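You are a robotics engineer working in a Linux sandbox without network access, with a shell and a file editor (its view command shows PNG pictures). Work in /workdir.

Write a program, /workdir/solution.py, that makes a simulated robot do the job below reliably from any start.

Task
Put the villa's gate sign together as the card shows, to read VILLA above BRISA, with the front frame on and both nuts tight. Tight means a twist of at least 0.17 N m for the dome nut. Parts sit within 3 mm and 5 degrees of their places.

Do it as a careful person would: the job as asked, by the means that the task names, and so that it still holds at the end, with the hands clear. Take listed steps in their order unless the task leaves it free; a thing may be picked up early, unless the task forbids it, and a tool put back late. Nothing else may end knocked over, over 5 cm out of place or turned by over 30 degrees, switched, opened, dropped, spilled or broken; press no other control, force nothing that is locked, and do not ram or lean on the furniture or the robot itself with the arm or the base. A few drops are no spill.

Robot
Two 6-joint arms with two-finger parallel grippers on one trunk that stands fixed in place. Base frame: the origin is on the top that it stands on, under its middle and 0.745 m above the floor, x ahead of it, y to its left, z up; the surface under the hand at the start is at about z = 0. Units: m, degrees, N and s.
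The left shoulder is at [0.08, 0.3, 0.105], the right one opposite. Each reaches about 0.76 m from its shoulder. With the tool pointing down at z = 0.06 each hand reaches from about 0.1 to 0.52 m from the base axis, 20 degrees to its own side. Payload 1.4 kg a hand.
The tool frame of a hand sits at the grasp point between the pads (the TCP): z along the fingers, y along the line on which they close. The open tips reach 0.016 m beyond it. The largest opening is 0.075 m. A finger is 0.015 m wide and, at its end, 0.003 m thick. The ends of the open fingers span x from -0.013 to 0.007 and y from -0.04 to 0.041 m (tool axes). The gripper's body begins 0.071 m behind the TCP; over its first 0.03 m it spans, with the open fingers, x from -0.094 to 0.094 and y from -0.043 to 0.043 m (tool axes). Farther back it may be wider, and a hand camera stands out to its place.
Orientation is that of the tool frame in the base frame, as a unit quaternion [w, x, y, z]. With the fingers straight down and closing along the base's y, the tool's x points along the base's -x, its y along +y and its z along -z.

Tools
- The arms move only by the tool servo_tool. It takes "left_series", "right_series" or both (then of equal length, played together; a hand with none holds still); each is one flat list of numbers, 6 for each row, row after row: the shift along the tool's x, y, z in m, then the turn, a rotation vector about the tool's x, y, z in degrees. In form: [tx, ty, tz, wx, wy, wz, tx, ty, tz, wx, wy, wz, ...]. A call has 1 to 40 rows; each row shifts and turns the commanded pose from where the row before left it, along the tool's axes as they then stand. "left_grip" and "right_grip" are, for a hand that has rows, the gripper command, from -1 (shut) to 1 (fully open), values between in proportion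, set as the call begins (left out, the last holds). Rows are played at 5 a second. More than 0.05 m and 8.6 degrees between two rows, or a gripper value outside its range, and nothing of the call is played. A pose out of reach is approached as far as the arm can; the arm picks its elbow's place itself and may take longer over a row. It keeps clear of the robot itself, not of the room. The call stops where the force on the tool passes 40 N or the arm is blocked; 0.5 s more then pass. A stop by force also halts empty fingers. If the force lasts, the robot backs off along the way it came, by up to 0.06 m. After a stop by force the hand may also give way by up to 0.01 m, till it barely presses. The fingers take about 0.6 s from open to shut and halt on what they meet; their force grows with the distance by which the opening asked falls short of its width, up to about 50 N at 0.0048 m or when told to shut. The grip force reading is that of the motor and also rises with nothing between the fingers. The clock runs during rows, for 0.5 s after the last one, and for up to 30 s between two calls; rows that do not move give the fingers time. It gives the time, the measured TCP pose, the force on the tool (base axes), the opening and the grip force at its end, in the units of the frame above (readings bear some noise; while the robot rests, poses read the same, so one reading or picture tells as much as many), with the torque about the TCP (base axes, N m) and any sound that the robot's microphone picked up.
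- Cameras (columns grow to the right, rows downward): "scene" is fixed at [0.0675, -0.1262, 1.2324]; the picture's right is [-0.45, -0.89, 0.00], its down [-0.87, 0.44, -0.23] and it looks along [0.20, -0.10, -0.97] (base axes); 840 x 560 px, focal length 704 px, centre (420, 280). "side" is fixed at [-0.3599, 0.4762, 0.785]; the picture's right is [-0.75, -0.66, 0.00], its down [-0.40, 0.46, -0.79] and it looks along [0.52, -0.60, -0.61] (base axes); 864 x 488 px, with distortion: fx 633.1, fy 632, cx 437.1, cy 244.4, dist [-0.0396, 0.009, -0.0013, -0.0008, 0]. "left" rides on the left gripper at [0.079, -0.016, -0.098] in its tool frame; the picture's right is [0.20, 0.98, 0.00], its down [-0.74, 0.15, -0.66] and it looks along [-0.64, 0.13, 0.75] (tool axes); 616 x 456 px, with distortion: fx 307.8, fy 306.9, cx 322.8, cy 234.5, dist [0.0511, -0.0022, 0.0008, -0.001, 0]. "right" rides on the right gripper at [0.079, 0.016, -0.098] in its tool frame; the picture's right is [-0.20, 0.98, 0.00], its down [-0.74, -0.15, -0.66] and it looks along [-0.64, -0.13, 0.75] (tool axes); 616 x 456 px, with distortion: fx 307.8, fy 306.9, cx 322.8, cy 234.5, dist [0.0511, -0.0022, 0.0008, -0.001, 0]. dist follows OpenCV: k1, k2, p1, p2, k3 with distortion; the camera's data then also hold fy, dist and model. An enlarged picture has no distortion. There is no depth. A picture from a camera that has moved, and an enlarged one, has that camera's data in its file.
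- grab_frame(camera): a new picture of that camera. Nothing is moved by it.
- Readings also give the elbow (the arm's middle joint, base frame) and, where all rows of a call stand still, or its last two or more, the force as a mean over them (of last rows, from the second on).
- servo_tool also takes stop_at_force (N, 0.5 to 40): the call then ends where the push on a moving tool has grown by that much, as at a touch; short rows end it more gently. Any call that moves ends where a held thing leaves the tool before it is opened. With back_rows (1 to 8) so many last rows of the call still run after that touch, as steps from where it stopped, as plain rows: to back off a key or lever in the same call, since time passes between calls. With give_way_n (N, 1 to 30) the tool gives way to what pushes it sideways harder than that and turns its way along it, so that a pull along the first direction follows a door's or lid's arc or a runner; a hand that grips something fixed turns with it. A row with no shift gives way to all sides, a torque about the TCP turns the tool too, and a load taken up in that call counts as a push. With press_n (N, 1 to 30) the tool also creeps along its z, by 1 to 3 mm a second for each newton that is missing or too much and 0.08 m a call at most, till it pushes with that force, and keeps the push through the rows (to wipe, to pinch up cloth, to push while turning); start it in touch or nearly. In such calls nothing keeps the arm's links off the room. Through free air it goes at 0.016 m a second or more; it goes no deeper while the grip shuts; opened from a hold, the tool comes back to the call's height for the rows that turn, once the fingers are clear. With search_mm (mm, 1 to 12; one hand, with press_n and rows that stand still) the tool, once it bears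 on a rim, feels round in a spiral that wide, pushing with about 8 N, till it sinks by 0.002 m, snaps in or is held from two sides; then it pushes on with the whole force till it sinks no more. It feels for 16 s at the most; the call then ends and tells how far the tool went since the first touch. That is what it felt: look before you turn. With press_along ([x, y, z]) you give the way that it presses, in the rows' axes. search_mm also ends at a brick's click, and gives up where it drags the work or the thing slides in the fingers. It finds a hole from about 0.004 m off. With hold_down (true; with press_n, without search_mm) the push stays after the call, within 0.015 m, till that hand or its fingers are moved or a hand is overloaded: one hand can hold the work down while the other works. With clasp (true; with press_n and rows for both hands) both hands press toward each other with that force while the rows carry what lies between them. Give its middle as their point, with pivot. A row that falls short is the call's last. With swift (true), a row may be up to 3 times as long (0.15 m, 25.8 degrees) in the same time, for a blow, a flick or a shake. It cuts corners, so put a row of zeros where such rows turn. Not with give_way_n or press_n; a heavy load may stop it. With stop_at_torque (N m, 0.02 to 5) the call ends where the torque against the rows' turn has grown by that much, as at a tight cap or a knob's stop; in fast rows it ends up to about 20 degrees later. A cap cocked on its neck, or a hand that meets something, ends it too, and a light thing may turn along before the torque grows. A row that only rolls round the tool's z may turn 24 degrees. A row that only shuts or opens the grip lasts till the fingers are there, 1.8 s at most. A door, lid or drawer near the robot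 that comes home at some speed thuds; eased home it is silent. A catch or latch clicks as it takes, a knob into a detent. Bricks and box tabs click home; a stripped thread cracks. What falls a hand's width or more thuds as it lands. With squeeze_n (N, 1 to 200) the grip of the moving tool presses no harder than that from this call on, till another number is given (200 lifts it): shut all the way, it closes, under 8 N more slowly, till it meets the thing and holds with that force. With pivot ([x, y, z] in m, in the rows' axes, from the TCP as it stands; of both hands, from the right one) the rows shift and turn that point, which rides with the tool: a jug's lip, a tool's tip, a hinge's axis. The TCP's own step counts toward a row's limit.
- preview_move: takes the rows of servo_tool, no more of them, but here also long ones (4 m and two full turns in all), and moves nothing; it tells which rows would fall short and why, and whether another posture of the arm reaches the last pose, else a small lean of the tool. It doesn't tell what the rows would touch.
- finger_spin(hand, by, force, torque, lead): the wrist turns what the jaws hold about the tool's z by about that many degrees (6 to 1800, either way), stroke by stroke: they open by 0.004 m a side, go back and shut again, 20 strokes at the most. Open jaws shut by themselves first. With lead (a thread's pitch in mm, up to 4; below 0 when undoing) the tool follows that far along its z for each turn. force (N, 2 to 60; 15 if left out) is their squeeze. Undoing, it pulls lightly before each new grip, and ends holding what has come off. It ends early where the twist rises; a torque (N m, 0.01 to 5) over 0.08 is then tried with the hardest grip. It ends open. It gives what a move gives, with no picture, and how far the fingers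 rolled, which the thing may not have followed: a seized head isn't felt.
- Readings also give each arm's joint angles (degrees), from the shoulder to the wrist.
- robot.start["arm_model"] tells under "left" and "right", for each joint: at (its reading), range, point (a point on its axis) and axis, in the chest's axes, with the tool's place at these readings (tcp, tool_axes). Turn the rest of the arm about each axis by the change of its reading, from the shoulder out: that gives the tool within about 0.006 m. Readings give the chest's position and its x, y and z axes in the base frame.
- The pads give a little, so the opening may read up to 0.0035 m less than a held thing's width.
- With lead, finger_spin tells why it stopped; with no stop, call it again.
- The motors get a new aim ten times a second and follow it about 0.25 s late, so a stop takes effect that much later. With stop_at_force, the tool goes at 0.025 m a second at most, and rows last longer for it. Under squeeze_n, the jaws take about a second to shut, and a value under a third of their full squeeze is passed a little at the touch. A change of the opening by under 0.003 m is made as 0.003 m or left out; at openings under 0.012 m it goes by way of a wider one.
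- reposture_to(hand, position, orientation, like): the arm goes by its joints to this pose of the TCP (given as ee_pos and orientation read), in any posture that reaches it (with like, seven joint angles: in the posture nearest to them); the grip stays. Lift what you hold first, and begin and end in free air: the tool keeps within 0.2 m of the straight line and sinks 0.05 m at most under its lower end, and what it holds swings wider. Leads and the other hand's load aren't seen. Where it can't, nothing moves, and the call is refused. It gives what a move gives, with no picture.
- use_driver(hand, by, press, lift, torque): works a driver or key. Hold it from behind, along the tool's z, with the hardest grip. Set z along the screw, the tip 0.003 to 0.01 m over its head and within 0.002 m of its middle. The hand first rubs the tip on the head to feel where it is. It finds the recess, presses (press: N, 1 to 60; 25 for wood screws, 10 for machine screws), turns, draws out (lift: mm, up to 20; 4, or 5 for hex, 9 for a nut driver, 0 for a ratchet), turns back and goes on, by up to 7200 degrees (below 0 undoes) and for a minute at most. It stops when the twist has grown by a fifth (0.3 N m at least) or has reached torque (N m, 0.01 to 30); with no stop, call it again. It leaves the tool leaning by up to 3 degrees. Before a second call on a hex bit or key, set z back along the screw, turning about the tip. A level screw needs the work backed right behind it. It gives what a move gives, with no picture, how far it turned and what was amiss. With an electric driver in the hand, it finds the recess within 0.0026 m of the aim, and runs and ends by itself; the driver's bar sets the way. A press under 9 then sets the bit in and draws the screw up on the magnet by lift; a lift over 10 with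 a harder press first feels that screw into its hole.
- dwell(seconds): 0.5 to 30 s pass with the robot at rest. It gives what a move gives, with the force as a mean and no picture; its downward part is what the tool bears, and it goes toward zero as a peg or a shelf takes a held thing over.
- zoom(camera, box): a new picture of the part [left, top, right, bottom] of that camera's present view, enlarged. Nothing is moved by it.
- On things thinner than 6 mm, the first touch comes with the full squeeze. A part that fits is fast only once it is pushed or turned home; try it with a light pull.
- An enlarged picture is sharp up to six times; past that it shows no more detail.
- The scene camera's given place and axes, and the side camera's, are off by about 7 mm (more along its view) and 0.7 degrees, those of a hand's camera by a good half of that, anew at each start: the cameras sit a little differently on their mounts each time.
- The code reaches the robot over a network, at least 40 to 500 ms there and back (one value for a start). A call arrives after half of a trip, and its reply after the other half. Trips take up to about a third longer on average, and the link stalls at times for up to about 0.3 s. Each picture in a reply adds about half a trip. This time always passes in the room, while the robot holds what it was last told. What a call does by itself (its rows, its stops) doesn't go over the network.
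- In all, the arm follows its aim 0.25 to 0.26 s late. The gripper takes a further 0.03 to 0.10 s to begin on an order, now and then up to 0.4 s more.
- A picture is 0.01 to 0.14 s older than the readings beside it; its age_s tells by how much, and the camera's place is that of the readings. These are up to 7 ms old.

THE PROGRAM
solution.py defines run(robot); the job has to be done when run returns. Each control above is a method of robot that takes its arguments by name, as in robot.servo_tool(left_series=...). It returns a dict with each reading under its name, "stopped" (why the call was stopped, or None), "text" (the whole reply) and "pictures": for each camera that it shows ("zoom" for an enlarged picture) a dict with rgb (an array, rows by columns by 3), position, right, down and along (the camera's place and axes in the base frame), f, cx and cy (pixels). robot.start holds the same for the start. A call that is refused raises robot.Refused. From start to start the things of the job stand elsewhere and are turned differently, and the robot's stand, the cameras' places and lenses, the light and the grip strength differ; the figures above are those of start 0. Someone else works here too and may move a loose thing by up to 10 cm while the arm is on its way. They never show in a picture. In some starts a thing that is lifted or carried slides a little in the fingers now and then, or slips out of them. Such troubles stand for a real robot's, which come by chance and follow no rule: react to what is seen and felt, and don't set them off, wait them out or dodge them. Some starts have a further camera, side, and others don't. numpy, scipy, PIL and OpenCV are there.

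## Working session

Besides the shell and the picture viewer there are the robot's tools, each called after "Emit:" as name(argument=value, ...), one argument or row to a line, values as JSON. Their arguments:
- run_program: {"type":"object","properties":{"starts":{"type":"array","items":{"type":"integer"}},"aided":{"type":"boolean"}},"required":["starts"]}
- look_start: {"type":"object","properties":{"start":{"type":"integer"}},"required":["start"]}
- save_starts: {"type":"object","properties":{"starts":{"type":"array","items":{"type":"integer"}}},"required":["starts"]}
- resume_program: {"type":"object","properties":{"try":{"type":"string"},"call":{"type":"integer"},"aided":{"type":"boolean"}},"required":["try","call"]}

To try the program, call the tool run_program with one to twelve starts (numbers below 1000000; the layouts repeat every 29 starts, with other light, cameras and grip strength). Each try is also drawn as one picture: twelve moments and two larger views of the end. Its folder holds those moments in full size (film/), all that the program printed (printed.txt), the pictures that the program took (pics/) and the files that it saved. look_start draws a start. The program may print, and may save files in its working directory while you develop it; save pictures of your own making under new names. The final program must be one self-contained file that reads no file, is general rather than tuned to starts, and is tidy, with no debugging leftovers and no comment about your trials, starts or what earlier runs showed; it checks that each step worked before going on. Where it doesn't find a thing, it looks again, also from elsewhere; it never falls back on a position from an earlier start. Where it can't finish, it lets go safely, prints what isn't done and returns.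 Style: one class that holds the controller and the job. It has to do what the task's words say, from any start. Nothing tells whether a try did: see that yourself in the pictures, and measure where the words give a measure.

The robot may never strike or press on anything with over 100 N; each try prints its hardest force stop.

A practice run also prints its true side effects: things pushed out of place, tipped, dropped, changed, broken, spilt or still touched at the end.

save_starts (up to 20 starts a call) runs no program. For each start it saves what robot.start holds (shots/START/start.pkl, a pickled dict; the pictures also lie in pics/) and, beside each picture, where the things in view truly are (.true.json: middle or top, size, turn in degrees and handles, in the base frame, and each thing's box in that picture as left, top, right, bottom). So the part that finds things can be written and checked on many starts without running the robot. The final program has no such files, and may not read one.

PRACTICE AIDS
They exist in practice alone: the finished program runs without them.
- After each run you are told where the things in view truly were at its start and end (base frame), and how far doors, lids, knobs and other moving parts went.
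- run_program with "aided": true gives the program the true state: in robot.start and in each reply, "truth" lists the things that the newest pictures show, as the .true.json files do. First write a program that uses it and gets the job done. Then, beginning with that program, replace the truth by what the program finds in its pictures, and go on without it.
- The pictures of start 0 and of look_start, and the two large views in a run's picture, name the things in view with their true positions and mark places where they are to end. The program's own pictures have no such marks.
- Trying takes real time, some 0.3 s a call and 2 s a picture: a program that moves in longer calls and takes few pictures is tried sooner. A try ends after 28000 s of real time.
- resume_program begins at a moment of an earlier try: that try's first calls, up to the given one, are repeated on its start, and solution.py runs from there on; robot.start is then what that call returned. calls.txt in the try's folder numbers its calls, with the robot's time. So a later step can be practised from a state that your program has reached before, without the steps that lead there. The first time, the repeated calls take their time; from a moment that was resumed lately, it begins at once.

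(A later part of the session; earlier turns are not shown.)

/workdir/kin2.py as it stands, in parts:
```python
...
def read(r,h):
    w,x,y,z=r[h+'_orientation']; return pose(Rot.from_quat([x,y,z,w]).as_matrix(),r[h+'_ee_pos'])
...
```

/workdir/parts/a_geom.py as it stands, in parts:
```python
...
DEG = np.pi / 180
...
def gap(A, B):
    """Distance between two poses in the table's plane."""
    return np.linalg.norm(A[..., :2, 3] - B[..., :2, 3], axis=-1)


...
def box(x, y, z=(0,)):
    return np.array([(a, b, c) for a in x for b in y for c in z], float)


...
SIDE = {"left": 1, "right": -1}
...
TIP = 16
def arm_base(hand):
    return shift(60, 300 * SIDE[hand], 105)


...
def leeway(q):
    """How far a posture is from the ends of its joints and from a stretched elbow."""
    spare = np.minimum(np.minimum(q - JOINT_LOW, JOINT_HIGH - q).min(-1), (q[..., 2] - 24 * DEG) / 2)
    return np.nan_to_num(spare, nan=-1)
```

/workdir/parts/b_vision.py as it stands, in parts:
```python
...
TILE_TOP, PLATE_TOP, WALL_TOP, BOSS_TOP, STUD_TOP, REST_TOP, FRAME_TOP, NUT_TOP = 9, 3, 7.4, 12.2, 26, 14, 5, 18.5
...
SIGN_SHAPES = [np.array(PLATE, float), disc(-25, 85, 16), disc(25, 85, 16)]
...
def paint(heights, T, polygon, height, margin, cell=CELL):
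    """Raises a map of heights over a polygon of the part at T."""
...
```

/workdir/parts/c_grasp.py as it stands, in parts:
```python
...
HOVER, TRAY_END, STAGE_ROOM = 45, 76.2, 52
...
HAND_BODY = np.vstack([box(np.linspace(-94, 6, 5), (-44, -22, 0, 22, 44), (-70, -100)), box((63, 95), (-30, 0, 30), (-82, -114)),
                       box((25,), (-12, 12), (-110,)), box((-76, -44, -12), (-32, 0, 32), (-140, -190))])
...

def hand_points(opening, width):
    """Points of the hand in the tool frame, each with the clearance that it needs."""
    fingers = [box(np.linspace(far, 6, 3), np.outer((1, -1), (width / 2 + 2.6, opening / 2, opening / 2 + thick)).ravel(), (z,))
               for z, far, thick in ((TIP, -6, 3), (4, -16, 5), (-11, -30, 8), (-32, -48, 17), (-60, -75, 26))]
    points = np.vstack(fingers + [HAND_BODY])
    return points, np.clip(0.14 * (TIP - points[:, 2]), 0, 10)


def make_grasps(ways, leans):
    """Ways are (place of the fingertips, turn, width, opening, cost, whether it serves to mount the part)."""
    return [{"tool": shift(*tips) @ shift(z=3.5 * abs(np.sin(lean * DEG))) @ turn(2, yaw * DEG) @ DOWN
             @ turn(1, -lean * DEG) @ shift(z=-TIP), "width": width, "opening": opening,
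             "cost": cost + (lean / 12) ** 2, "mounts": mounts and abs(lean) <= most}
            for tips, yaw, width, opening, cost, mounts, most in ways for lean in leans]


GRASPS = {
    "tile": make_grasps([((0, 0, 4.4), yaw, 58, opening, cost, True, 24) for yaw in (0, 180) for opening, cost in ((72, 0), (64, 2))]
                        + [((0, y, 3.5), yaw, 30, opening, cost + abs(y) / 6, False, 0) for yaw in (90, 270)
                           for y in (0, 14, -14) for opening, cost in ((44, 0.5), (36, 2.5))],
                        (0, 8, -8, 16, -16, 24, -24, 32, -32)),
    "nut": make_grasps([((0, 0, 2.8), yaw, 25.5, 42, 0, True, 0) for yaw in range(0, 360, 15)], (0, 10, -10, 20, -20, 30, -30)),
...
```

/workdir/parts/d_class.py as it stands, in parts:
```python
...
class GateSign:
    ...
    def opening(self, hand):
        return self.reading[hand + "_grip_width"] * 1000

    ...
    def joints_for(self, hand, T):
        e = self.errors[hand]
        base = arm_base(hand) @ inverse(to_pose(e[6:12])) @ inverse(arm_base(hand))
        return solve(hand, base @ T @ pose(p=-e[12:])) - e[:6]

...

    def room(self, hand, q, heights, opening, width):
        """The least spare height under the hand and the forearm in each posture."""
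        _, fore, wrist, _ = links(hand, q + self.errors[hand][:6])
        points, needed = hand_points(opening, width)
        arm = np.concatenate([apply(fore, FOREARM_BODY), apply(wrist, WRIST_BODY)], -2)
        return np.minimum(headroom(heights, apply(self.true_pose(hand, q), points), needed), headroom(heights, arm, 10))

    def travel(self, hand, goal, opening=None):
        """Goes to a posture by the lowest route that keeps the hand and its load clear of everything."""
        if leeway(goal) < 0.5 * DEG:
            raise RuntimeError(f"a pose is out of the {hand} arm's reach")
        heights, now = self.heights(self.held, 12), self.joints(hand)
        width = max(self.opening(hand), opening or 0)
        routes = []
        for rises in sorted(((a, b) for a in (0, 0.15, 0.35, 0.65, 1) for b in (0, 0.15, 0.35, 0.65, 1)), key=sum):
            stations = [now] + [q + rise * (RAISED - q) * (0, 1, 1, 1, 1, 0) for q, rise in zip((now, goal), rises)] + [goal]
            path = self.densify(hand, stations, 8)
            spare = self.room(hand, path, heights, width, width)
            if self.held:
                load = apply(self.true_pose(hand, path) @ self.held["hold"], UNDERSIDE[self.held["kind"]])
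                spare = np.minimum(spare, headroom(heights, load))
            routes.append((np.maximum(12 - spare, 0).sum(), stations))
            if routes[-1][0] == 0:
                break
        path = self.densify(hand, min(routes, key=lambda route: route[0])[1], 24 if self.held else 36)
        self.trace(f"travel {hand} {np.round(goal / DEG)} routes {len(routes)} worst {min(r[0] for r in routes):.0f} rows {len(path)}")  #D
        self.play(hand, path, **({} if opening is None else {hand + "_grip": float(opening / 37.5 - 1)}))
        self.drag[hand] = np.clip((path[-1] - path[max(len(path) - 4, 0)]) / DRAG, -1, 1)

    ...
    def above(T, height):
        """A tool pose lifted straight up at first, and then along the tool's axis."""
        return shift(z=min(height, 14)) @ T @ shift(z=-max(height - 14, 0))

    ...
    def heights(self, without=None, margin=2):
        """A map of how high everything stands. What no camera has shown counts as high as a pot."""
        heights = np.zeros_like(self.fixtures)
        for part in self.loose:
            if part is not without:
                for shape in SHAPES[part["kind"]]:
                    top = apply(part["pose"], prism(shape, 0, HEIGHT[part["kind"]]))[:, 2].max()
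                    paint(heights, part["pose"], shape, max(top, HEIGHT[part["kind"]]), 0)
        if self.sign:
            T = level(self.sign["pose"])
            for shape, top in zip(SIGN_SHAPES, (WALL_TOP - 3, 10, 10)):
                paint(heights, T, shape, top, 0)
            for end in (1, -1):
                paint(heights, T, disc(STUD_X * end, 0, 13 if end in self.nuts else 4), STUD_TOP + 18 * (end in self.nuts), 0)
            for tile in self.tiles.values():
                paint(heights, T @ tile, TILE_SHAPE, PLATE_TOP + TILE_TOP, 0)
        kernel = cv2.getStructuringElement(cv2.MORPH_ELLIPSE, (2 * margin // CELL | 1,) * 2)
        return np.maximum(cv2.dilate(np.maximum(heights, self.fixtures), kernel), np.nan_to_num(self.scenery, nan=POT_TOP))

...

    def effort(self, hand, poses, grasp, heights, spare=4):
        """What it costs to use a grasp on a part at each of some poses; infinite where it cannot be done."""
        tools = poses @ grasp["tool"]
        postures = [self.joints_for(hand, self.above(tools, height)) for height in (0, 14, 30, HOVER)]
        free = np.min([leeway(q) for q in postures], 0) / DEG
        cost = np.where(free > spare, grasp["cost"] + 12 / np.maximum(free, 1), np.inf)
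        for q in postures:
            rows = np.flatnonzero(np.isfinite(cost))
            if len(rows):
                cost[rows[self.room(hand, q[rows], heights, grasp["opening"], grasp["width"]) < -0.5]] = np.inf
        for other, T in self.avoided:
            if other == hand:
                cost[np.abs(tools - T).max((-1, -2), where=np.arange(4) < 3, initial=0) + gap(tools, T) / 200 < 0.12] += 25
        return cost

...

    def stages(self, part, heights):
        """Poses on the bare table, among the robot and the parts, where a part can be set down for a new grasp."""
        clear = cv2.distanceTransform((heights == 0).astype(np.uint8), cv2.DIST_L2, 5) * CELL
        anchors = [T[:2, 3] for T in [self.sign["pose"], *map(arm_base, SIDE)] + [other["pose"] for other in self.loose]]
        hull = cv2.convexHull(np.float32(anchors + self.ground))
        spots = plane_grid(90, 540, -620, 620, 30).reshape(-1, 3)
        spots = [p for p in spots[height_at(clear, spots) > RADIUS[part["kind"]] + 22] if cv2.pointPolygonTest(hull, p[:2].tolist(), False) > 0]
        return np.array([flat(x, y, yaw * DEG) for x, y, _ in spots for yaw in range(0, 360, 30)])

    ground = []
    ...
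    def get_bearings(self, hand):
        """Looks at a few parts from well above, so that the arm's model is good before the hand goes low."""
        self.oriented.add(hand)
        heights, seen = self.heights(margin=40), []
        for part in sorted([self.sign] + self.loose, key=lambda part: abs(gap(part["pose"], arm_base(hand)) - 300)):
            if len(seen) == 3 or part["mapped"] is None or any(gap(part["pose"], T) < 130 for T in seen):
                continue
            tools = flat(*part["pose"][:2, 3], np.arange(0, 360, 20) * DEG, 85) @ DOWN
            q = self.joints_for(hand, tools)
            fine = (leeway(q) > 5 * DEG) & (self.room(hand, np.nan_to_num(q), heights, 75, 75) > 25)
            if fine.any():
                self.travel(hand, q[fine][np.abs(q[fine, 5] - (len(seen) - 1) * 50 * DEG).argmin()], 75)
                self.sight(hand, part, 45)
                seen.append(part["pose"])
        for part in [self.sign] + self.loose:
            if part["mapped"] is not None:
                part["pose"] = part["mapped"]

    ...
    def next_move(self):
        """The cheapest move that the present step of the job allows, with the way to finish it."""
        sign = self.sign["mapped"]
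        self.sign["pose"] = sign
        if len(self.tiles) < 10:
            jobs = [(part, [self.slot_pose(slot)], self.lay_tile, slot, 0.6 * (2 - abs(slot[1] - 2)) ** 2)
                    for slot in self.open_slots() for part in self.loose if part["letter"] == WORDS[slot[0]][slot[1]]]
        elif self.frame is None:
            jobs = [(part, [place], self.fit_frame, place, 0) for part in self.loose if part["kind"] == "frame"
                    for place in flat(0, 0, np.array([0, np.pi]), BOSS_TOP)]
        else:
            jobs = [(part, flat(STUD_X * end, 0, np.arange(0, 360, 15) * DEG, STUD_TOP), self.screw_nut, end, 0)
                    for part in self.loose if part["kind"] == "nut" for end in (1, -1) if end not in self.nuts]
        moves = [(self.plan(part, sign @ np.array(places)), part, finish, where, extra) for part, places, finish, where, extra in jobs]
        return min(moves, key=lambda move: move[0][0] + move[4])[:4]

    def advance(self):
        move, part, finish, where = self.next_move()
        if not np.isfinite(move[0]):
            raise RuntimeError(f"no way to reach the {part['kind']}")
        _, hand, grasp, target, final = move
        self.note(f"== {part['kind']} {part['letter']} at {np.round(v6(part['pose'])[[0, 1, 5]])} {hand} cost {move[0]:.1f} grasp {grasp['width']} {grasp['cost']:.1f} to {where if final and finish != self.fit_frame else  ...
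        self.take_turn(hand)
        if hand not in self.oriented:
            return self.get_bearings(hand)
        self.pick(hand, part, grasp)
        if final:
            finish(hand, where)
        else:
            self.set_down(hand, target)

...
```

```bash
            raise RuntimeError(f"no way to reach the {part['kind']}")
        _, hand, grasp, target, final = move
        self.note(f"== {part['kind']} {part['letter']} at {np.round(v6(part['pose'])[[0, 1, 5]])} {hand} cost {move[0]:.1f} grasp {grasp['width']} {grasp['cost']:.1f} to {where if final and finish != self.fit_frame else np.round(v6(target)[[0, 1, 5]])}", loud=True)  #D
        self.take_turn(hand)
        if hand not in self.oriented:
            return self.get_bearings(hand)
        self.pick(hand, part, grasp)
        if final:
            finish(hand, where)
        else:
            self.set_down(hand, target)

    def let_go(self):
        """Sets down whatever is held and lifts both hands clear."""
        if self.held:
            hand = self.held["hand"]
            self.release(hand, 6)
        for hand in SIDE:
            self.rise(hand, 55)

    def run(self):
        surveyed = False
        for _ in range(8):
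            try:
                if not surveyed:
                    self.survey()
                while len(self.nuts) < 2:
                    self.advance()
                break
            except (RuntimeError, self.robot.Refused) as trouble:
                print("Setback:", trouble)
                self.let_go()
                surveyed = False


def run(robot):
    GateSign(robot).run()
E
cat > parts/z_debug.py <<'E'


import pickle, os, time, sys
np.set_printoptions(precision=2, suppress=True, linewidth=200)
def v6(T): return to_vector(T) / (1, 1, 1, DEG, DEG, DEG)
def _overlay(view, items, gamma=.7):
    im = (255 * (view['image'][..., 2::-1] / 255.) ** gamma).astype(np.uint8).copy()
    im[view['hidden'] > 0] = im[view['hidden'] > 0] // 4 * 3 + np.array([50, 0, 0], np.uint8)
    for model, T in items:
        pts, n, tg, good = find_edges(view, T, model, .7)
        if not len(pts): continue
        uv, d = project(view, apply(T, pts)); e = np.abs(((tg - uv) * n).sum(1)) * d / view['f']
        for p, g, ee, dd in zip(uv, good, e, d):
            cv2.circle(im, tuple(int(a) for a in (p - .5) * 16), 18, (0, 255, 0) if g and ee < 2.5 * np.hypot(.5 * dd / view['f'], .05) else (0, 0, 255), -1, cv2.LINE_AA, 4)
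    return im
def _trace(self, text):
    with open('trace.txt', 'a') as f: f.write(f"{self.count if hasattr(self,'count') else 0} {self.reading.get('clock', 0):.0f}s {text}\n")
def _note(self, text, view=None, items=(), loud=False, chart=False):
    self.notes = getattr(self, 'notes', 0) + 1
    _trace(self, (f'[{self.notes}] ' if view is not None or chart else '') + text)
    if loud and getattr(self, 'verbose', False): print(text)
    if view is not None:
        im = _overlay(view, items); cv2.putText(im, f'{self.notes} {text[:12]}', (4, 16), 0, .5, (0, 0, 255), 1, cv2.LINE_AA)
        cv2.imwrite(f'n{self.notes:04d}.jpg', im, [cv2.IMWRITE_JPEG_QUALITY, 85])
    if chart:
        H = self.heights(); im = cv2.applyColorMap(np.uint8(np.minimum(np.sqrt(H) * 16, 255)), cv2.COLORMAP_JET)
        cv2.imwrite(f'n{self.notes:04d}.jpg', np.ascontiguousarray(np.swapaxes(im, 0, 1)[::-1, ::-1]))
    if loud or chart:
        state = {k: v for k, v in self.__dict__.items() if k not in ('robot', 'fixtures', 'lens', 'reading', 'scenery')}
        state['scenery'] = cv2.imencode('.png', np.nan_to_num(self.scenery, nan=999).astype(np.uint16))[1]
        pickle.dump(state, open(f"state{self.count:04d}.pkl", 'wb'))
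GateSign.note, GateSign.trace = _note, _trace
_init = GateSign.__init__
def _resume(self, robot):
    path = '/workdir/resume.txt'
    if robot.start.get('clock', 0) > 1 and os.path.exists(path):
        d, n = open(path).read().split()[:2]
        first = pickle.load(open(f'{d}/first.pkl', 'rb')); start = robot.start
        class R: pass
        r = R(); r.start = first; _init(self, r); self.robot = robot
        self.__dict__.update(pickle.load(open(f'{d}/state{int(n):04d}.pkl', 'rb')))
        s = cv2.imdecode(self.scenery, -1).astype(np.float32); s[s == 999] = np.nan; self.scenery = s
        self.reading.update(robot.servo_tool(left_series=[0.] * 6)); self.count += 1
        survey = self.survey
        def skip(): del self.survey
        self.survey = skip
    else:
        first = robot.start; _init(self, robot)
    pickle.dump({k: v for k, v in first.items() if k != 'truth'}, open('first.pkl', 'wb'))
GateSign.__init__ = _resume
E
cat > build.py <<'E'
import sys,re,glob
final='final' in sys.argv
s=''.join(open(f).read() for f in sorted(glob.glob('/workdir/parts/*.py')) if not (final and 'z_debug' in f))
if final: s=''.join(l for l in s.splitlines(True) if not l.rstrip().endswith('#D'))
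compile(s,'solution.py','exec'); open('/workdir/solution.py','w').write(s); print(len(s.splitlines()),'lines')
E
sed -i 's/^from functools import lru_cache/from collections import Counter\nfrom functools import lru_cache, partial/' parts/a_geom.py && python3 build.py && cat > offline.py <<'E'
import sys,pickle,time; sys.path.insert(0,'/workdir')
from solution import *; import solution
from tools_plot import things
class R: pass
def make(s):
    r=R(); r.start=pickle.load(open(f'/workdir/shots/{s}/start.pkl','rb')); g=GateSign.__new__(GateSign); solution._init(g,r); g.note=g.trace=lambda *a,**k:None
    th=things(s); v=make_view(r.start['pictures']['scene'],camera_pose(r.start['pictures']['scene']))
    sg=[x for x in th if x['name']=='sign back']
    S=flat(sg[0]['centre'][0]*1000-14,sg[0]['centre'][1]*1000,-90*DEG) if sg else spot(v,'sign',0,(200,450,-400,400))[0][1]
    g.sign=dict(kind='sign',letter=None,pose=S,mapped=S); g.scenery[:]=0; letters=iter(np.random.default_rng(s).permutation(list('VILLABRISA')))
    for x in th:
        k={'letter tile':'tile','dome nut':'nut','front frame':'frame'}.get(x['name']); T=flat(x['centre'][0]*1000,x['centre'][1]*1000,x['yaw']*DEG*(k!='nut'),14*(k=='frame'))
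        if k: g.loose.append(dict(kind=k,letter=next(letters) if k=='tile' else None,pose=T,mapped=T))
    for y,rad in ((500,53),(-520,47)): paint(g.scenery,flat(420,S[1,3]+y,0),disc(0,0,rad+15),POT_TOP,0)
    return g
if __name__=='__main__':
  for s in map(int,sys.argv[1:]):
    g=make(s); out=[]; t=time.time()
    for _ in range(40):
        if len(g.nuts)==2: break
        try: move,part,finish,where=g.next_move()
        except ValueError: out.append('missing'); break
        if not np.isfinite(move[0]): out.append(f"FAIL {part['kind']} {v6(part['pose'])[[0,1,5]]}"); break
        c,h,gr,T,fin=move; out.append(f"{part['kind'][0]}{h[0].upper()}{c:.0f}"+('' if fin else '>'))
        if not fin: part['pose']=T; continue
        g.loose=[p for p in g.loose if p is not part]
        if part['kind']=='tile': g.tiles[where]=g.slot_pose(where)
        elif part['kind']=='frame': g.frame=where
        else: g.nuts[where]=True
    print(s,' '.join(out),f'{time.time()-t:.0f}s',flush=True)
E
python3 offline.py 0 1
```

```text
1234 lines
0 tR1 tR1 tR1 tR2 tR9 tR1 tL11> tR1 tR48> tR48> tR48> tR48> tR48> tR48> tR48> tR48> tR48> tR48> tR48> tR48> tR48> tR48> tR48> tR48> tR48> tR48> tR48> tR48> tR48> tR48> tR48> tR48> tR48> tR48> tR48> tR48> tR48> tR48> tR48> tR48> 112s
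1 tR2 tL1 tR1 tR1 tR4 tL4 tR9 tL48> tL48> tL48> tL48> tL48> tL48> tL48> tL48> tL48> tL48> tL48> tL48> tL48> tL48> tL48> tL48> tL48> tL48> tL48> tL48> tL48> tL48> tL48> tL48> tL48> tL48> tL48> tL48> tL48> tL48> tL48> tL48> tL48> 78s
```

```bash
cd /workdir && sed -i 's/paint(heights, T @ tile, TILE_SHAPE, PLATE_TOP + TILE_TOP, 0)/paint(heights, T @ tile, TILE_SHAPE * 0.88, PLATE_TOP + TILE_TOP, 0)/' parts/d_class.py && python3 build.py && sed -i 's/range(40)/range(24)/' offline.py && (python3 offline.py $(seq 0 2 28) > o1.txt & python3 offline.py $(seq 1 2 27) > o2.txt; wait; sort -n o1.txt o2.txt)
```

```text
1234 lines
Still running in the background as job /tmp/bash_jobs.1000/28d86d1e04de (pid 2307).
```

```bash
cd /workdir && sort -n o1.txt o2.txt | cut -c1-170
```

```text
0 tR1 tR1 tR1 tR2 tR9 tR1 tL11> tR1 tR48> tR48> tR48> tR48> tR48> tR48> tR48> tR48> tR48> tR48> tR48> tR48> tR48> tR48> tR48> tR48> 74s
1 tR2 tL1 tR1 tR1 tR4 tL4 tR9 tL48> tL48> tL48> tL48> tL48> tL48> tL48> tL48> tL48> tL48> tL48> tL48> tL48> tL48> tL48> tL48> tL48> 50s
2 tR1 tL5 tR9> tR1 tR3 tR2 tR16> tR1 tL19> tR1 tR48> tR48> tR48> tR48> tR48> tR48> tR48> tR48> tR48> tR48> tR48> tR48> tR48> tR48> 60s
3 tR1 tR1 tR2 tR2 tR2 tR1 tR10 tR48> tR48> tR48> tR48> tR48> tR48> tR48> tR48> tR48> tR48> tR48> tR48> tR48> tR48> tR48> tR48> tR48> 48s
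4 tR1 tL2 tL1 tL1 tR2 tL6 tR11> tR2 tL48> tL48> tL48> tL48> tL48> tL48> tL48> tL48> tL48> tL48> tL48> tL48> tL48> tL48> tL48> tL48> 44s
5 tL1 tL2 tL5 tR2 tL1 tR11> tR2 tL12> tL1 tR48> tR48> tR48> tR48> tR48> tR48> tR48> tR48> tR48> tR48> tR48> tR48> tR48> tR48> tR48> 51s
6 tR1 tR1 tR1 tR1 tR1 tL9 tL11> tR1 tR48> tR48> tR48> tR48> tR48> tR48> tR48> tR48> tR48> tR48> tR48> tR48> tR48> tR48> tR48> tR48> 58s
7 tL2 tL2 tL1 tR10 tR1 tR10> tR1 tR9> tR1 tR48> tR48> tR48> tR48> tR48> tR48> tR48> tR48> tR48> tR48> tR48> tR48> tR48> tR48> tR48> 65s
8 tL9> tL1 tL1 tR7 tR2 tR9> tR1 tR11> tL1 tL16> tR2 tR48> tR48> tR48> tR48> tR48> tR48> tR48> tR48> tR48> tR48> tR48> tR48> tR48> 51s
9 tR1 tR2 tL11> tR1 tR1 tR3 tR2 tR11> tR1 tL48> tL48> tL48> tL48> tL48> tL48> tL48> tL48> tL48> tL48> tL48> tL48> tL48> tL48> tL48> 61s
10 tR2 tR3 tR1 tR1 tR1 tR9 tL15> tR1 tR48> tR48> tR48> tR48> tR48> tR48> tR48> tR48> tR48> tR48> tR48> tR48> tR48> tR48> tR48> tR48> 55s
11 tL1 tR1 tL1 tL2 tL1 tR10> tL1 tL13> tR1 tL48> tL48> tL48> tL48> tL48> tL48> tL48> tL48> tL48> tL48> tL48> tL48> tL48> tL48> tL48> 50s
12 tR1 tR1 tL3 tR3 tR6 tL13> tR1 tR10> tR1 tR48> tR48> tR48> tR48> tR48> tR48> tR48> tR48> tR48> tR48> tR48> tR48> tR48> tR48> tR48> 62s
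13 tR1 tR4 tL5 tR10> tR1 tR1 tR1 tR17> tR1 tR48> tR48> tR48> tR48> tR48> tR48> tR48> tR48> tR48> tR48> tR48> tR48> tR48> tR48> tR48> 57s
14 tL2 tR1 tR2 tL2 tR1 tR2 tR10> tR1 tL48> tL48> tL48> tL48> tL48> tL48> tL48> tL48> tL48> tL48> tL48> tL48> tL48> tL48> tL48> tL48> 39s
15 tR1 tL2 tR2 tR1 tL6 tL11> tR1 tR13> tR1 tR48> tR48> tR48> tR48> tR48> tR48> tR48> tR48> tR48> tR48> tR48> tR48> tR48> tR48> tR48> 54s
16 tL1 tL11> tL1 tL7 tR5 tL1 tR13> tL1 tL15> tL1 tL48> tL48> tL48> tL48> tL48> tL48> tL48> tL48> tL48> tL48> tL48> tL48> tL48> tL48> 60s
17 tL1 tL2 tR2 tL2 tL6 tR10> tL1 tL13> tL1 tR48> tR48> tR48> tR48> tR48> tR48> tR48> tR48> tR48> tR48> tR48> tR48> tR48> tR48> tR48> 62s
18 tR1 tL2 tR3 tL2 tR4 tL10> tL1 tL11> tL2 tR48> tR48> tR48> tR48> tR48> tR48> tR48> tR48> tR48> tR48> tR48> tR48> tR48> tR48> tR48> 51s
19 tL1 tL1 tL1 tL1 tL2 tR10> tL1 tR10> tL1 tL48> tL48> tL48> tL48> tL48> tL48> tL48> tL48> tL48> tL48> tL48> tL48> tL48> tL48> tL48> 55s
20 tL1 tL1 tL1 tL1 tL3 tL3 tL1 tL48> tL48> tL48> tL48> tL48> tL48> tL48> tL48> tL48> tL48> tL48> tL48> tL48> tL48> tL48> tL48> tL48> 61s
21 tL1 tL1 tL1 tL2 tL2 tL2 tL9 tR48> tR48> tR48> tR48> tR48> tR48> tR48> tR48> tR48> tR48> tR48> tR48> tR48> tR48> tR48> tR48> tR48> 58s
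22 tR1 tL1 tR1 tL1 tL2 tL5 tL11> tR1 tL48> tL48> tL48> tL48> tL48> tL48> tL48> tL48> tL48> tL48> tL48> tL48> tL48> tL48> tL48> tL48> 44s
23 tL1 tL2 tR2 tL2 tL2 tL7 tR10> tL1 tL48> tL48> tL48> tL48> tL48> tL48> tL48> tL48> tL48> tL48> tL48> tL48> tL48> tL48> tL48> tL48> 50s
24 tR2 tL2 tL2 tL2 tL3 tL5 tR10> tL1 tR48> tR48> tR48> tR48> tR48> tR48> tR48> tR48> tR48> tR48> tR48> tR48> tR48> tR48> tR48> tR48> 56s
25 tR2 tR3 tL3 tR1 tR1 tR4 tL7 tL48> tL48> tL48> tL48> tL48> tL48> tL48> tL48> tL48> tL48> tL48> tL48> tL48> tL48> tL48> tL48> tL48> 55s
26 tR1 tR1 tR2 tR5 tR6 tL5 tR10> tR1 tR48> tR48> tR48> tR48> tR48> tR48> tR48> tR48> tR48> tR48> tR48> tR48> tR48> tR48> tR48> tR48> 60s
27 tR1 tL1 tR1 tL2 tR10 tL13> tR1 tR48> tR48> tR48> tR48> tR48> tR48> tR48> tR48> tR48> tR48> tR48> tR48> tR48> tR48> tR48> tR48> tR48> 58s
28 tL1 tL7 tL3 tL1 tL1 tR10> tL1 tL16> tL1 tR48> tR48> tR48> tR48> tR48> tR48> tR48> tR48> tR48> tR48> tR48> tR48> tR48> tR48> tR48> 56s
```

```bash
cd /workdir && python3 - <<'E'
s=open('parts/c_grasp.py').read()
a=s.index("def hand_points"); b=s.index("def make_grasps")
s=s[:a]+'''def hand_points(opening, width):
    """Points of the hand in the tool frame, for fingers that go from an opening to a width."""
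    fingers = [box(np.linspace(far, 6, 3), np.outer((1, -1), (width / 2 + 2.6, opening / 2, opening / 2 + thick)).ravel(), (z,))
               for z, far, thick in ((TIP, -6, 3), (4, -16, 5), (-11, -30, 8), (-32, -48, 17), (-60, -75, 26))]
    return np.vstack(fingers + [HAND_BODY])


HAND_MARGIN = np.clip(0.14 * (TIP - hand_points(0, 0)[:, 2]), 0, 10)


'''+s[b:]
s=s.replace('''"width": width, "opening": opening,
             "cost"''','''"width": width, "opening": opening,
             "points": hand_points(opening, width), "closed": hand_points(width + 4, width), "cost"''')
open('parts/c_grasp.py','w').write(s)
s=open('parts/d_class.py').read()
s=s.replace('''            for shape, top in zip(SIGN_SHAPES, (WALL_TOP - 3, 10, 10)):
                paint(heights, T, shape, top, 0)
''','''            for shape in SIGN_SHAPES:
                paint(heights, T, shape, PLATE_TOP, 0)
''')
s=s.replace("def room(self, hand, q, heights, opening, width):","def room(self, hand, q, heights, points):").replace("        points, needed = hand_points(opening, width)\n","").replace("points), needed), headroom","points), HAND_MARGIN), headroom")
s=s.replace("self.room(hand, path, heights, width, width)","self.room(hand, path, heights, hand_points(width, self.opening(hand)))").replace("heights, 75, 75)","heights, hand_points(75, 75))")
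a=s.index("    def effort("); b=s.index("    def stages(")
s=s[:a]+'''    def effort(self, hand, poses, grasps, heights, fingers, spare):
        """What it costs to use each grasp (columns) on a part at each pose (rows); infinite where it cannot be done."""
        tools = poses[:, None] @ np.array([grasp["tool"] for grasp in grasps])
        points = np.array([grasp[fingers] for grasp in grasps])
        cost = np.zeros(tools.shape[:2])
        for height in (HOVER, 0, 14, 30):
            rows, columns = np.nonzero(np.isfinite(cost))
            q = self.joints_for(hand, self.above(tools[rows, columns], height))
            free = leeway(q) / DEG
            fine = free > spare
            fine[fine] = self.room(hand, q[fine], heights, points[columns[fine]]) > -0.5
            cost[rows, columns] = np.where(fine, np.maximum(cost[rows, columns], 12 / np.maximum(free, 1)), np.inf)
        for other, T in self.avoided:
            if other == hand:
                cost[(np.abs(tools - T)[..., :3].max((-1, -2)) < 0.1) & (gap(tools, T) < 25)] += 25
        return cost

    def plan(self, part, goals, heights):
        """The best next move of a part: (cost, hand, grasp, pose, whether that pose is a goal or only on the way)."""
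        grasps, moves, picks, ends = GRASPS[part["kind"]], [], {}, {}
        own = np.array([grasp["cost"] for grasp in grasps])
        for hand in SIDE:
            picks[hand] = own + self.effort(hand, part["pose"][None], grasps, heights, "points", 4)[0]
            end = self.effort(hand, goals, grasps, heights, "closed", 4) + [0 if grasp["mounts"] else np.inf for grasp in grasps]
            ends[hand] = own + end.min(0)
            i = (picks[hand] + ends[hand]).argmin()
            moves.append((picks[hand][i] + ends[hand][i], hand, grasps[i], goals[end[:, i].argmin()], True))
        return min(moves, key=lambda move: move[0]), picks, ends

    def detour(self, part, goals, heights, picks, ends):
        """The best move of a part to a pose on the table from which its goal is easier to reach."""
        grasps, stages, moves = GRASPS[part["kind"]], self.stages(part, heights), [(np.inf,)]

        def best_few(costs, count):
            return [i for i in np.argsort(costs)[:count] if np.isfinite(costs[i]) and len(stages)]

        onward = 40 + np.maximum(*(gap(stages, arm_base(hand)) for hand in SIDE)) / 30
        for hand in SIDE:
            chosen = best_few(ends[hand], 4)
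            if chosen:
                cost = ends[hand][chosen] + 2 * self.effort(hand, stages, [grasps[i] for i in chosen], heights, "points", 12)
                onward = np.minimum(onward, cost.min(1))
        onward += 6 + (gap(stages, part["pose"]) + gap(stages, goals[0])) / 250
        for hand in SIDE:
            for i in best_few(picks[hand], 4):
                cost = picks[hand][i] + self.effort(hand, stages, [grasps[i]], heights, "points", 8)[:, 0] + onward
                moves.append((cost.min(), hand, grasps[i], stages[cost.argmin()], False))
        return min(moves, key=lambda move: move[0])

'''+s[b:]
s=s.replace("for yaw in range(0, 360, 30)])\n","for yaw in range(0, 360, 30)]).reshape(-1, 4, 4)\n")
a=s.index("        moves = [(self.plan(part, sign"); b=s.index("    def advance(")
s=s[:a]+'''        moves, detours = [], []
        for part, places, finish, where, extra in jobs:
            goals, heights = sign @ np.array(places), self.heights(part)
            move, picks, ends = self.plan(part, goals, heights)
            moves.append((move[0] + extra, move, part, finish, where))
            detours.append((min(cost.min() for cost in picks.values()) + extra, (part, goals, heights, picks, ends), finish, where))
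        for least, problem, finish, where in sorted(detours, key=lambda item: item[0]):
            if least + 11 < min(item[0] for item in moves):
                move = self.detour(*problem)
                moves.append((move[0], move, problem[0], finish, where))
        return min(moves, key=lambda item: item[0])[1:]

'''+s[b:]
open('parts/d_class.py','w').write(s)
E
python3 build.py; sed -i "s/if not fin: part\['pose'\]=T; continue/if c>45 and out[-2:-1]==out[-1:]: out.append(f\"STUCK {v6(part['pose'])[[0,1,5]]}\"); break\n        if not fin: part['pose']=T; continue/" offline.py; export OMP_NUM_THREADS=1 OPENBLAS_NUM_THREADS=1; (python3 offline.py $(seq 0 2 28) > o1.txt & python3 offline.py $(seq 1 2 27) > o2.txt; wait; sort -n o1.txt o2.txt)
```

```text
1251 lines
0 tR1 tR1 tR1 tR2 tR1 tR1 tR1 tR9 tR5 tL11> tR1 fR5 nR2 nR15> nR1 3s
1 tR2 tL1 tR1 tR1 tR4 tL4 tL4 tR9 tR11> tR1 tL12> tL2 fR2 nL1 nL10> nR1 3s
2 tR1 tR1 tL5 tR2 tR4 tR9> tR1 tR3 tL10> tR1 tR16> tR1 tL19> tR1 fR2 nL2 nL12> nR1 3s
3 tR1 tR1 tR2 tR2 tR1 tR2 tR1 tR1 tR6 tR10 fR6 nR1 nR1 2s
4 tR1 tL2 tL1 tL1 tR2 tL6 tR10> tR2 tL2 tL3 tL15> tL1 fR12 nL1 nL2 3s
5 tL1 tL2 tL2 tL1 tL5 tR9 tR10> tR2 tL12> tL1 tL1 tR10> tL1 fR2 nL1 nL2 3s
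6 tR1 tR1 tR1 tR1 tR1 tR1 tL9 tR1 tL11> tR1 tR10> tR1 fR15 nR2 nR2 3s
7 tL2 tL2 tL1 tR10 tR1 tR10> tR1 tR1 tR10> tR1 tR10> tR1 tL10> tL2 fR3 nL1 nL11> nR1 4s
8 tL9> tL1 tL1 tR7 tR2 tR10> tR1 tR11> tL1 tL12> tL1 tL2 tR10> tL2 tL15> tL2 fR3 nL1 nL2 4s
9 tR1 tR2 tR3 tR11 tL11> tR1 tR1 tR4 tR2 tR11> tR1 tL14> tR1 fR2 nR2 nL13> nR1 4s
10 tR2 tR1 tR3 tR1 tR1 tR1 tR9 tL11> tR1 tR3 tL14> tR2 fR1 nL2 nL11> nR1 3s
11 tL1 tR1 tL1 tL1 tL2 tL1 tR3 tL2 tR10> tL1 tL13> tR1 fR2 nL1 nL13> nR1 3s
12 tR1 tR1 tL3 tR3 tR6 tR10> tR1 tR1 tR5 tL13> tR1 tR12> tR1 fR3 nL2 nL11> nR1 4s
13 tR1 tR4 tR1 tR1 tL5 tR10> tR1 tR1 tL12> tR1 tL10> tL2 tR17> tR1 fR3 nL1 nR17> nR1 4s
14 tL2 tR1 tR2 tL2 tR1 tL2 tR2 tR10> tR1 tL10> tL1 tL12> tL1 fR1 nL1 nR2 3s
15 tR1 tL2 tR2 tR1 tL6 tR1 tL2 tL11> tR1 tR13> tR2 tL17> tR1 fR3 nL1 nL10> nR1 4s
16 tL1 tL3 tL1 tL1 tL11> tL1 tL7 tR13> tL1 tL1 tL11> tL1 tL15> tL1 fR14> fL2 nL1 nL1 3s
17 tL1 tL2 tR2 tL2 tL6 tR10> tL1 tL2 tL2 tL12> tL1 tL15> tL1 fR12> fL1 nL1 nL2 3s
18 tR1 tL2 tR3 tL2 tR4 tL11> tL2 tL2 tL4 tL10> tL1 tR16> tL1 fR13 nL1 nL2 3s
19 tL1 tL1 tL1 tL1 tL2 tR10> tL1 tR10> tL1 tL1 tL12> tL1 tL14> tL1 fR12> fL2 nL1 nL2 4s
20 tL1 tL1 tL1 tL1 tL1 tL3 tL1 tL3 tL1 tL9 fR12> fL1 nL1 nL1 2s
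21 tL1 tL1 tL1 tL2 tL2 tL2 tL1 tL9 tR11> tL1 tL13> tL1 fR15 nL1 nL1 3s
22 tR1 tL1 tR1 tL1 tL2 tR1 tL5 tR3 tL11> tR1 tR10> tR1 fR1 nL1 nL3 2s
23 tL1 tL1 tL2 tR2 tL2 tL3 tL3 tL7 tL11 tR10> tL1 fR15 nL1 nL2 2s
24 tR2 tL2 tL1 tL2 tL2 tL1 tL1 tL5 tR9 tR10> tL1 fR14> fL2 nL1 nL1 2s
25 tR2 tR3 tR2 tL3 tR1 tR1 tR4 tL4 tL7 tL11> tL2 fR11 nL1 nL12> nR1 3s
26 tR1 tR1 tR1 tR2 tR2 tR5 tL6 tR6 tL5 tR10 fR2 nR1 nR12> nR1 2s
27 tR1 tL1 tR1 tL2 tR10 tR10> tL1 tR2 tR2 tL13> tL2 FAIL tile [438. 450. -28.] 2s
28 tL1 tL1 tL2 tL7 tL3 tR10> tR2 tL1 tL16> tL1 tR18> tL1 tR17> tL1 fR4 nL1 nL1 4s
```

```bash
cd /workdir && wc -l parts/*.py && cat parts/a_geom.py
```

```text
  133 parts/a_geom.py
  376 parts/b_vision.py
   63 parts/c_grasp.py
  629 parts/d_class.py
   50 parts/z_debug.py
 1251 total
"""Assembles the gate sign: letter tiles, front frame, two dome nuts.

Lengths are in mm and angles in radians inside this file; the robot's units are used only at its interface.
A part's frame has x along the reading direction, y toward the top of the sign and z up, with z = 0 under the part.
"""
from collections import Counter
from functools import lru_cache, partial

import cv2
import numpy as np
from scipy.spatial.transform import Rotation

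DEG = np.pi / 180


# ---------------------------------------------------------------- rigid geometry (works on stacks of poses)

def pose(R=np.eye(3), p=(0, 0, 0)):
    R, p = np.asarray(R, float), np.asarray(p, float)
    T = np.zeros(np.broadcast_shapes(R.shape[:-2], p.shape[:-1]) + (4, 4))
    T[..., :3, :3], T[..., :3, 3], T[..., 3, 3] = R, p, 1
    return T


def shift(x=0, y=0, z=0):
    return pose(p=np.stack(np.broadcast_arrays(x, y, z), -1))


def turn(axis, angle):
    angle = np.asarray(angle, float)
    i, j = (axis + 1) % 3, (axis + 2) % 3
    T = np.zeros(angle.shape + (4, 4))
    T[..., axis, axis] = T[..., 3, 3] = 1
    T[..., i, i] = T[..., j, j] = np.cos(angle)
    T[..., j, i], T[..., i, j] = np.sin(angle), -np.sin(angle)
    return T


def flat(x, y, yaw, z=0):
    return shift(x, y, z) @ turn(2, yaw)


def inverse(T):
    R = np.swapaxes(T[..., :3, :3], -1, -2)
    return pose(R, -(R @ T[..., :3, 3:])[..., 0])


def apply(T, points):
    return np.asarray(points, float) @ np.swapaxes(T[..., :3, :3], -1, -2) + T[..., None, :3, 3]


def to_pose(v):
    return pose(Rotation.from_rotvec(v[..., 3:]).as_matrix(), v[..., :3])


def to_vector(T):
    return np.concatenate([T[..., :3, 3], Rotation.from_matrix(T[..., :3, :3]).as_rotvec()], -1)


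def yaw_of(T):
    return np.arctan2(T[..., 1, 0], T[..., 0, 0])


def tilt_of(T):
    return np.arccos(np.clip(np.abs(T[..., 2, 2]), 0, 1))


def level(T, z=0):
    return flat(T[0, 3], T[1, 3], yaw_of(T), z)


def gap(A, B):
    """Distance between two poses in the table's plane."""
    return np.linalg.norm(A[..., :2, 3] - B[..., :2, 3], axis=-1)


def nearest_rotation(M):
    u, _, v = np.linalg.svd(M)
    return u @ v


def box(x, y, z=(0,)):
    return np.array([(a, b, c) for a in x for b in y for c in z], float)


# ---------------------------------------------------------------- the arms

SIDE = {"left": 1, "right": -1}
JOINT_LOW = np.array([-148, -88, 2, -88, 2, -118]) * DEG
JOINT_HIGH = np.array([148, 118, 175, 88, 178, 118]) * DEG
UPPER_ARM, FOREARM, WRIST = 264, (245, 60), 74
FLANGE = turn(1, np.pi / 2) @ shift(44, 0, 166.3)
DOWN = turn(1, np.pi)
TIP = 16


def arm_base(hand):
    return shift(60, 300 * SIDE[hand], 105)


def links(hand, q):
    """Frames of the upper arm, the forearm, the wrist and the tool. Both arms count their joints alike here."""
    upper = arm_base(hand) @ turn(2, q[..., 0]) @ shift(20) @ turn(1, q[..., 1])
    fore = upper @ shift(z=UPPER_ARM) @ turn(1, q[..., 2] - np.pi / 2)
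    wrist = fore @ shift(FOREARM[0], 0, FOREARM[1]) @ turn(1, q[..., 3])
    return upper, fore, wrist, wrist @ shift(WRIST) @ turn(2, np.pi / 2 - q[..., 4]) @ turn(0, q[..., 5]) @ FLANGE


def forward(hand, q):
    return links(hand, q)[3]


def solve(hand, T):
    """Joint angles for a tool pose; not a number where it is out of reach."""
    W = inverse(arm_base(hand)) @ T @ inverse(FLANGE)
    swing = np.arctan2(W[..., 1, 3], W[..., 0, 3])
    W = turn(2, -swing) @ W
    pitch = np.arctan2(-W[..., 0, 0], -W[..., 2, 0]) + np.pi / 2
    aside = np.arcsin(np.clip(W[..., 1, 0], -1, 1))
    rest = turn(2, -aside) @ turn(1, -pitch) @ W
    u, v = W[..., 0, 3] - 20 - WRIST * np.cos(pitch), W[..., 2, 3] + WRIST * np.sin(pitch)
    a, b, c = UPPER_ARM, np.hypot(*FOREARM), np.hypot(u, v)
    with np.errstate(invalid="ignore"):
        shoulder = np.arctan2(u, v) - np.arccos((a * a + c * c - b * b) / (2 * a * c))
        elbow = np.pi - np.arccos((a * a + b * b - c * c) / (2 * a * b)) + np.arctan2(FOREARM[1], FOREARM[0])
    return np.stack([swing, shoulder, elbow, pitch - shoulder - elbow + np.pi / 2, np.pi / 2 - aside,
                     np.arctan2(rest[..., 2, 1], rest[..., 1, 1])], -1)


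def leeway(q):
    """How far a posture is from the ends of its joints and from a stretched elbow."""
    spare = np.minimum(np.minimum(q - JOINT_LOW, JOINT_HIGH - q).min(-1), (q[..., 2] - 24 * DEG) / 2)
    return np.nan_to_num(spare, nan=-1)
```

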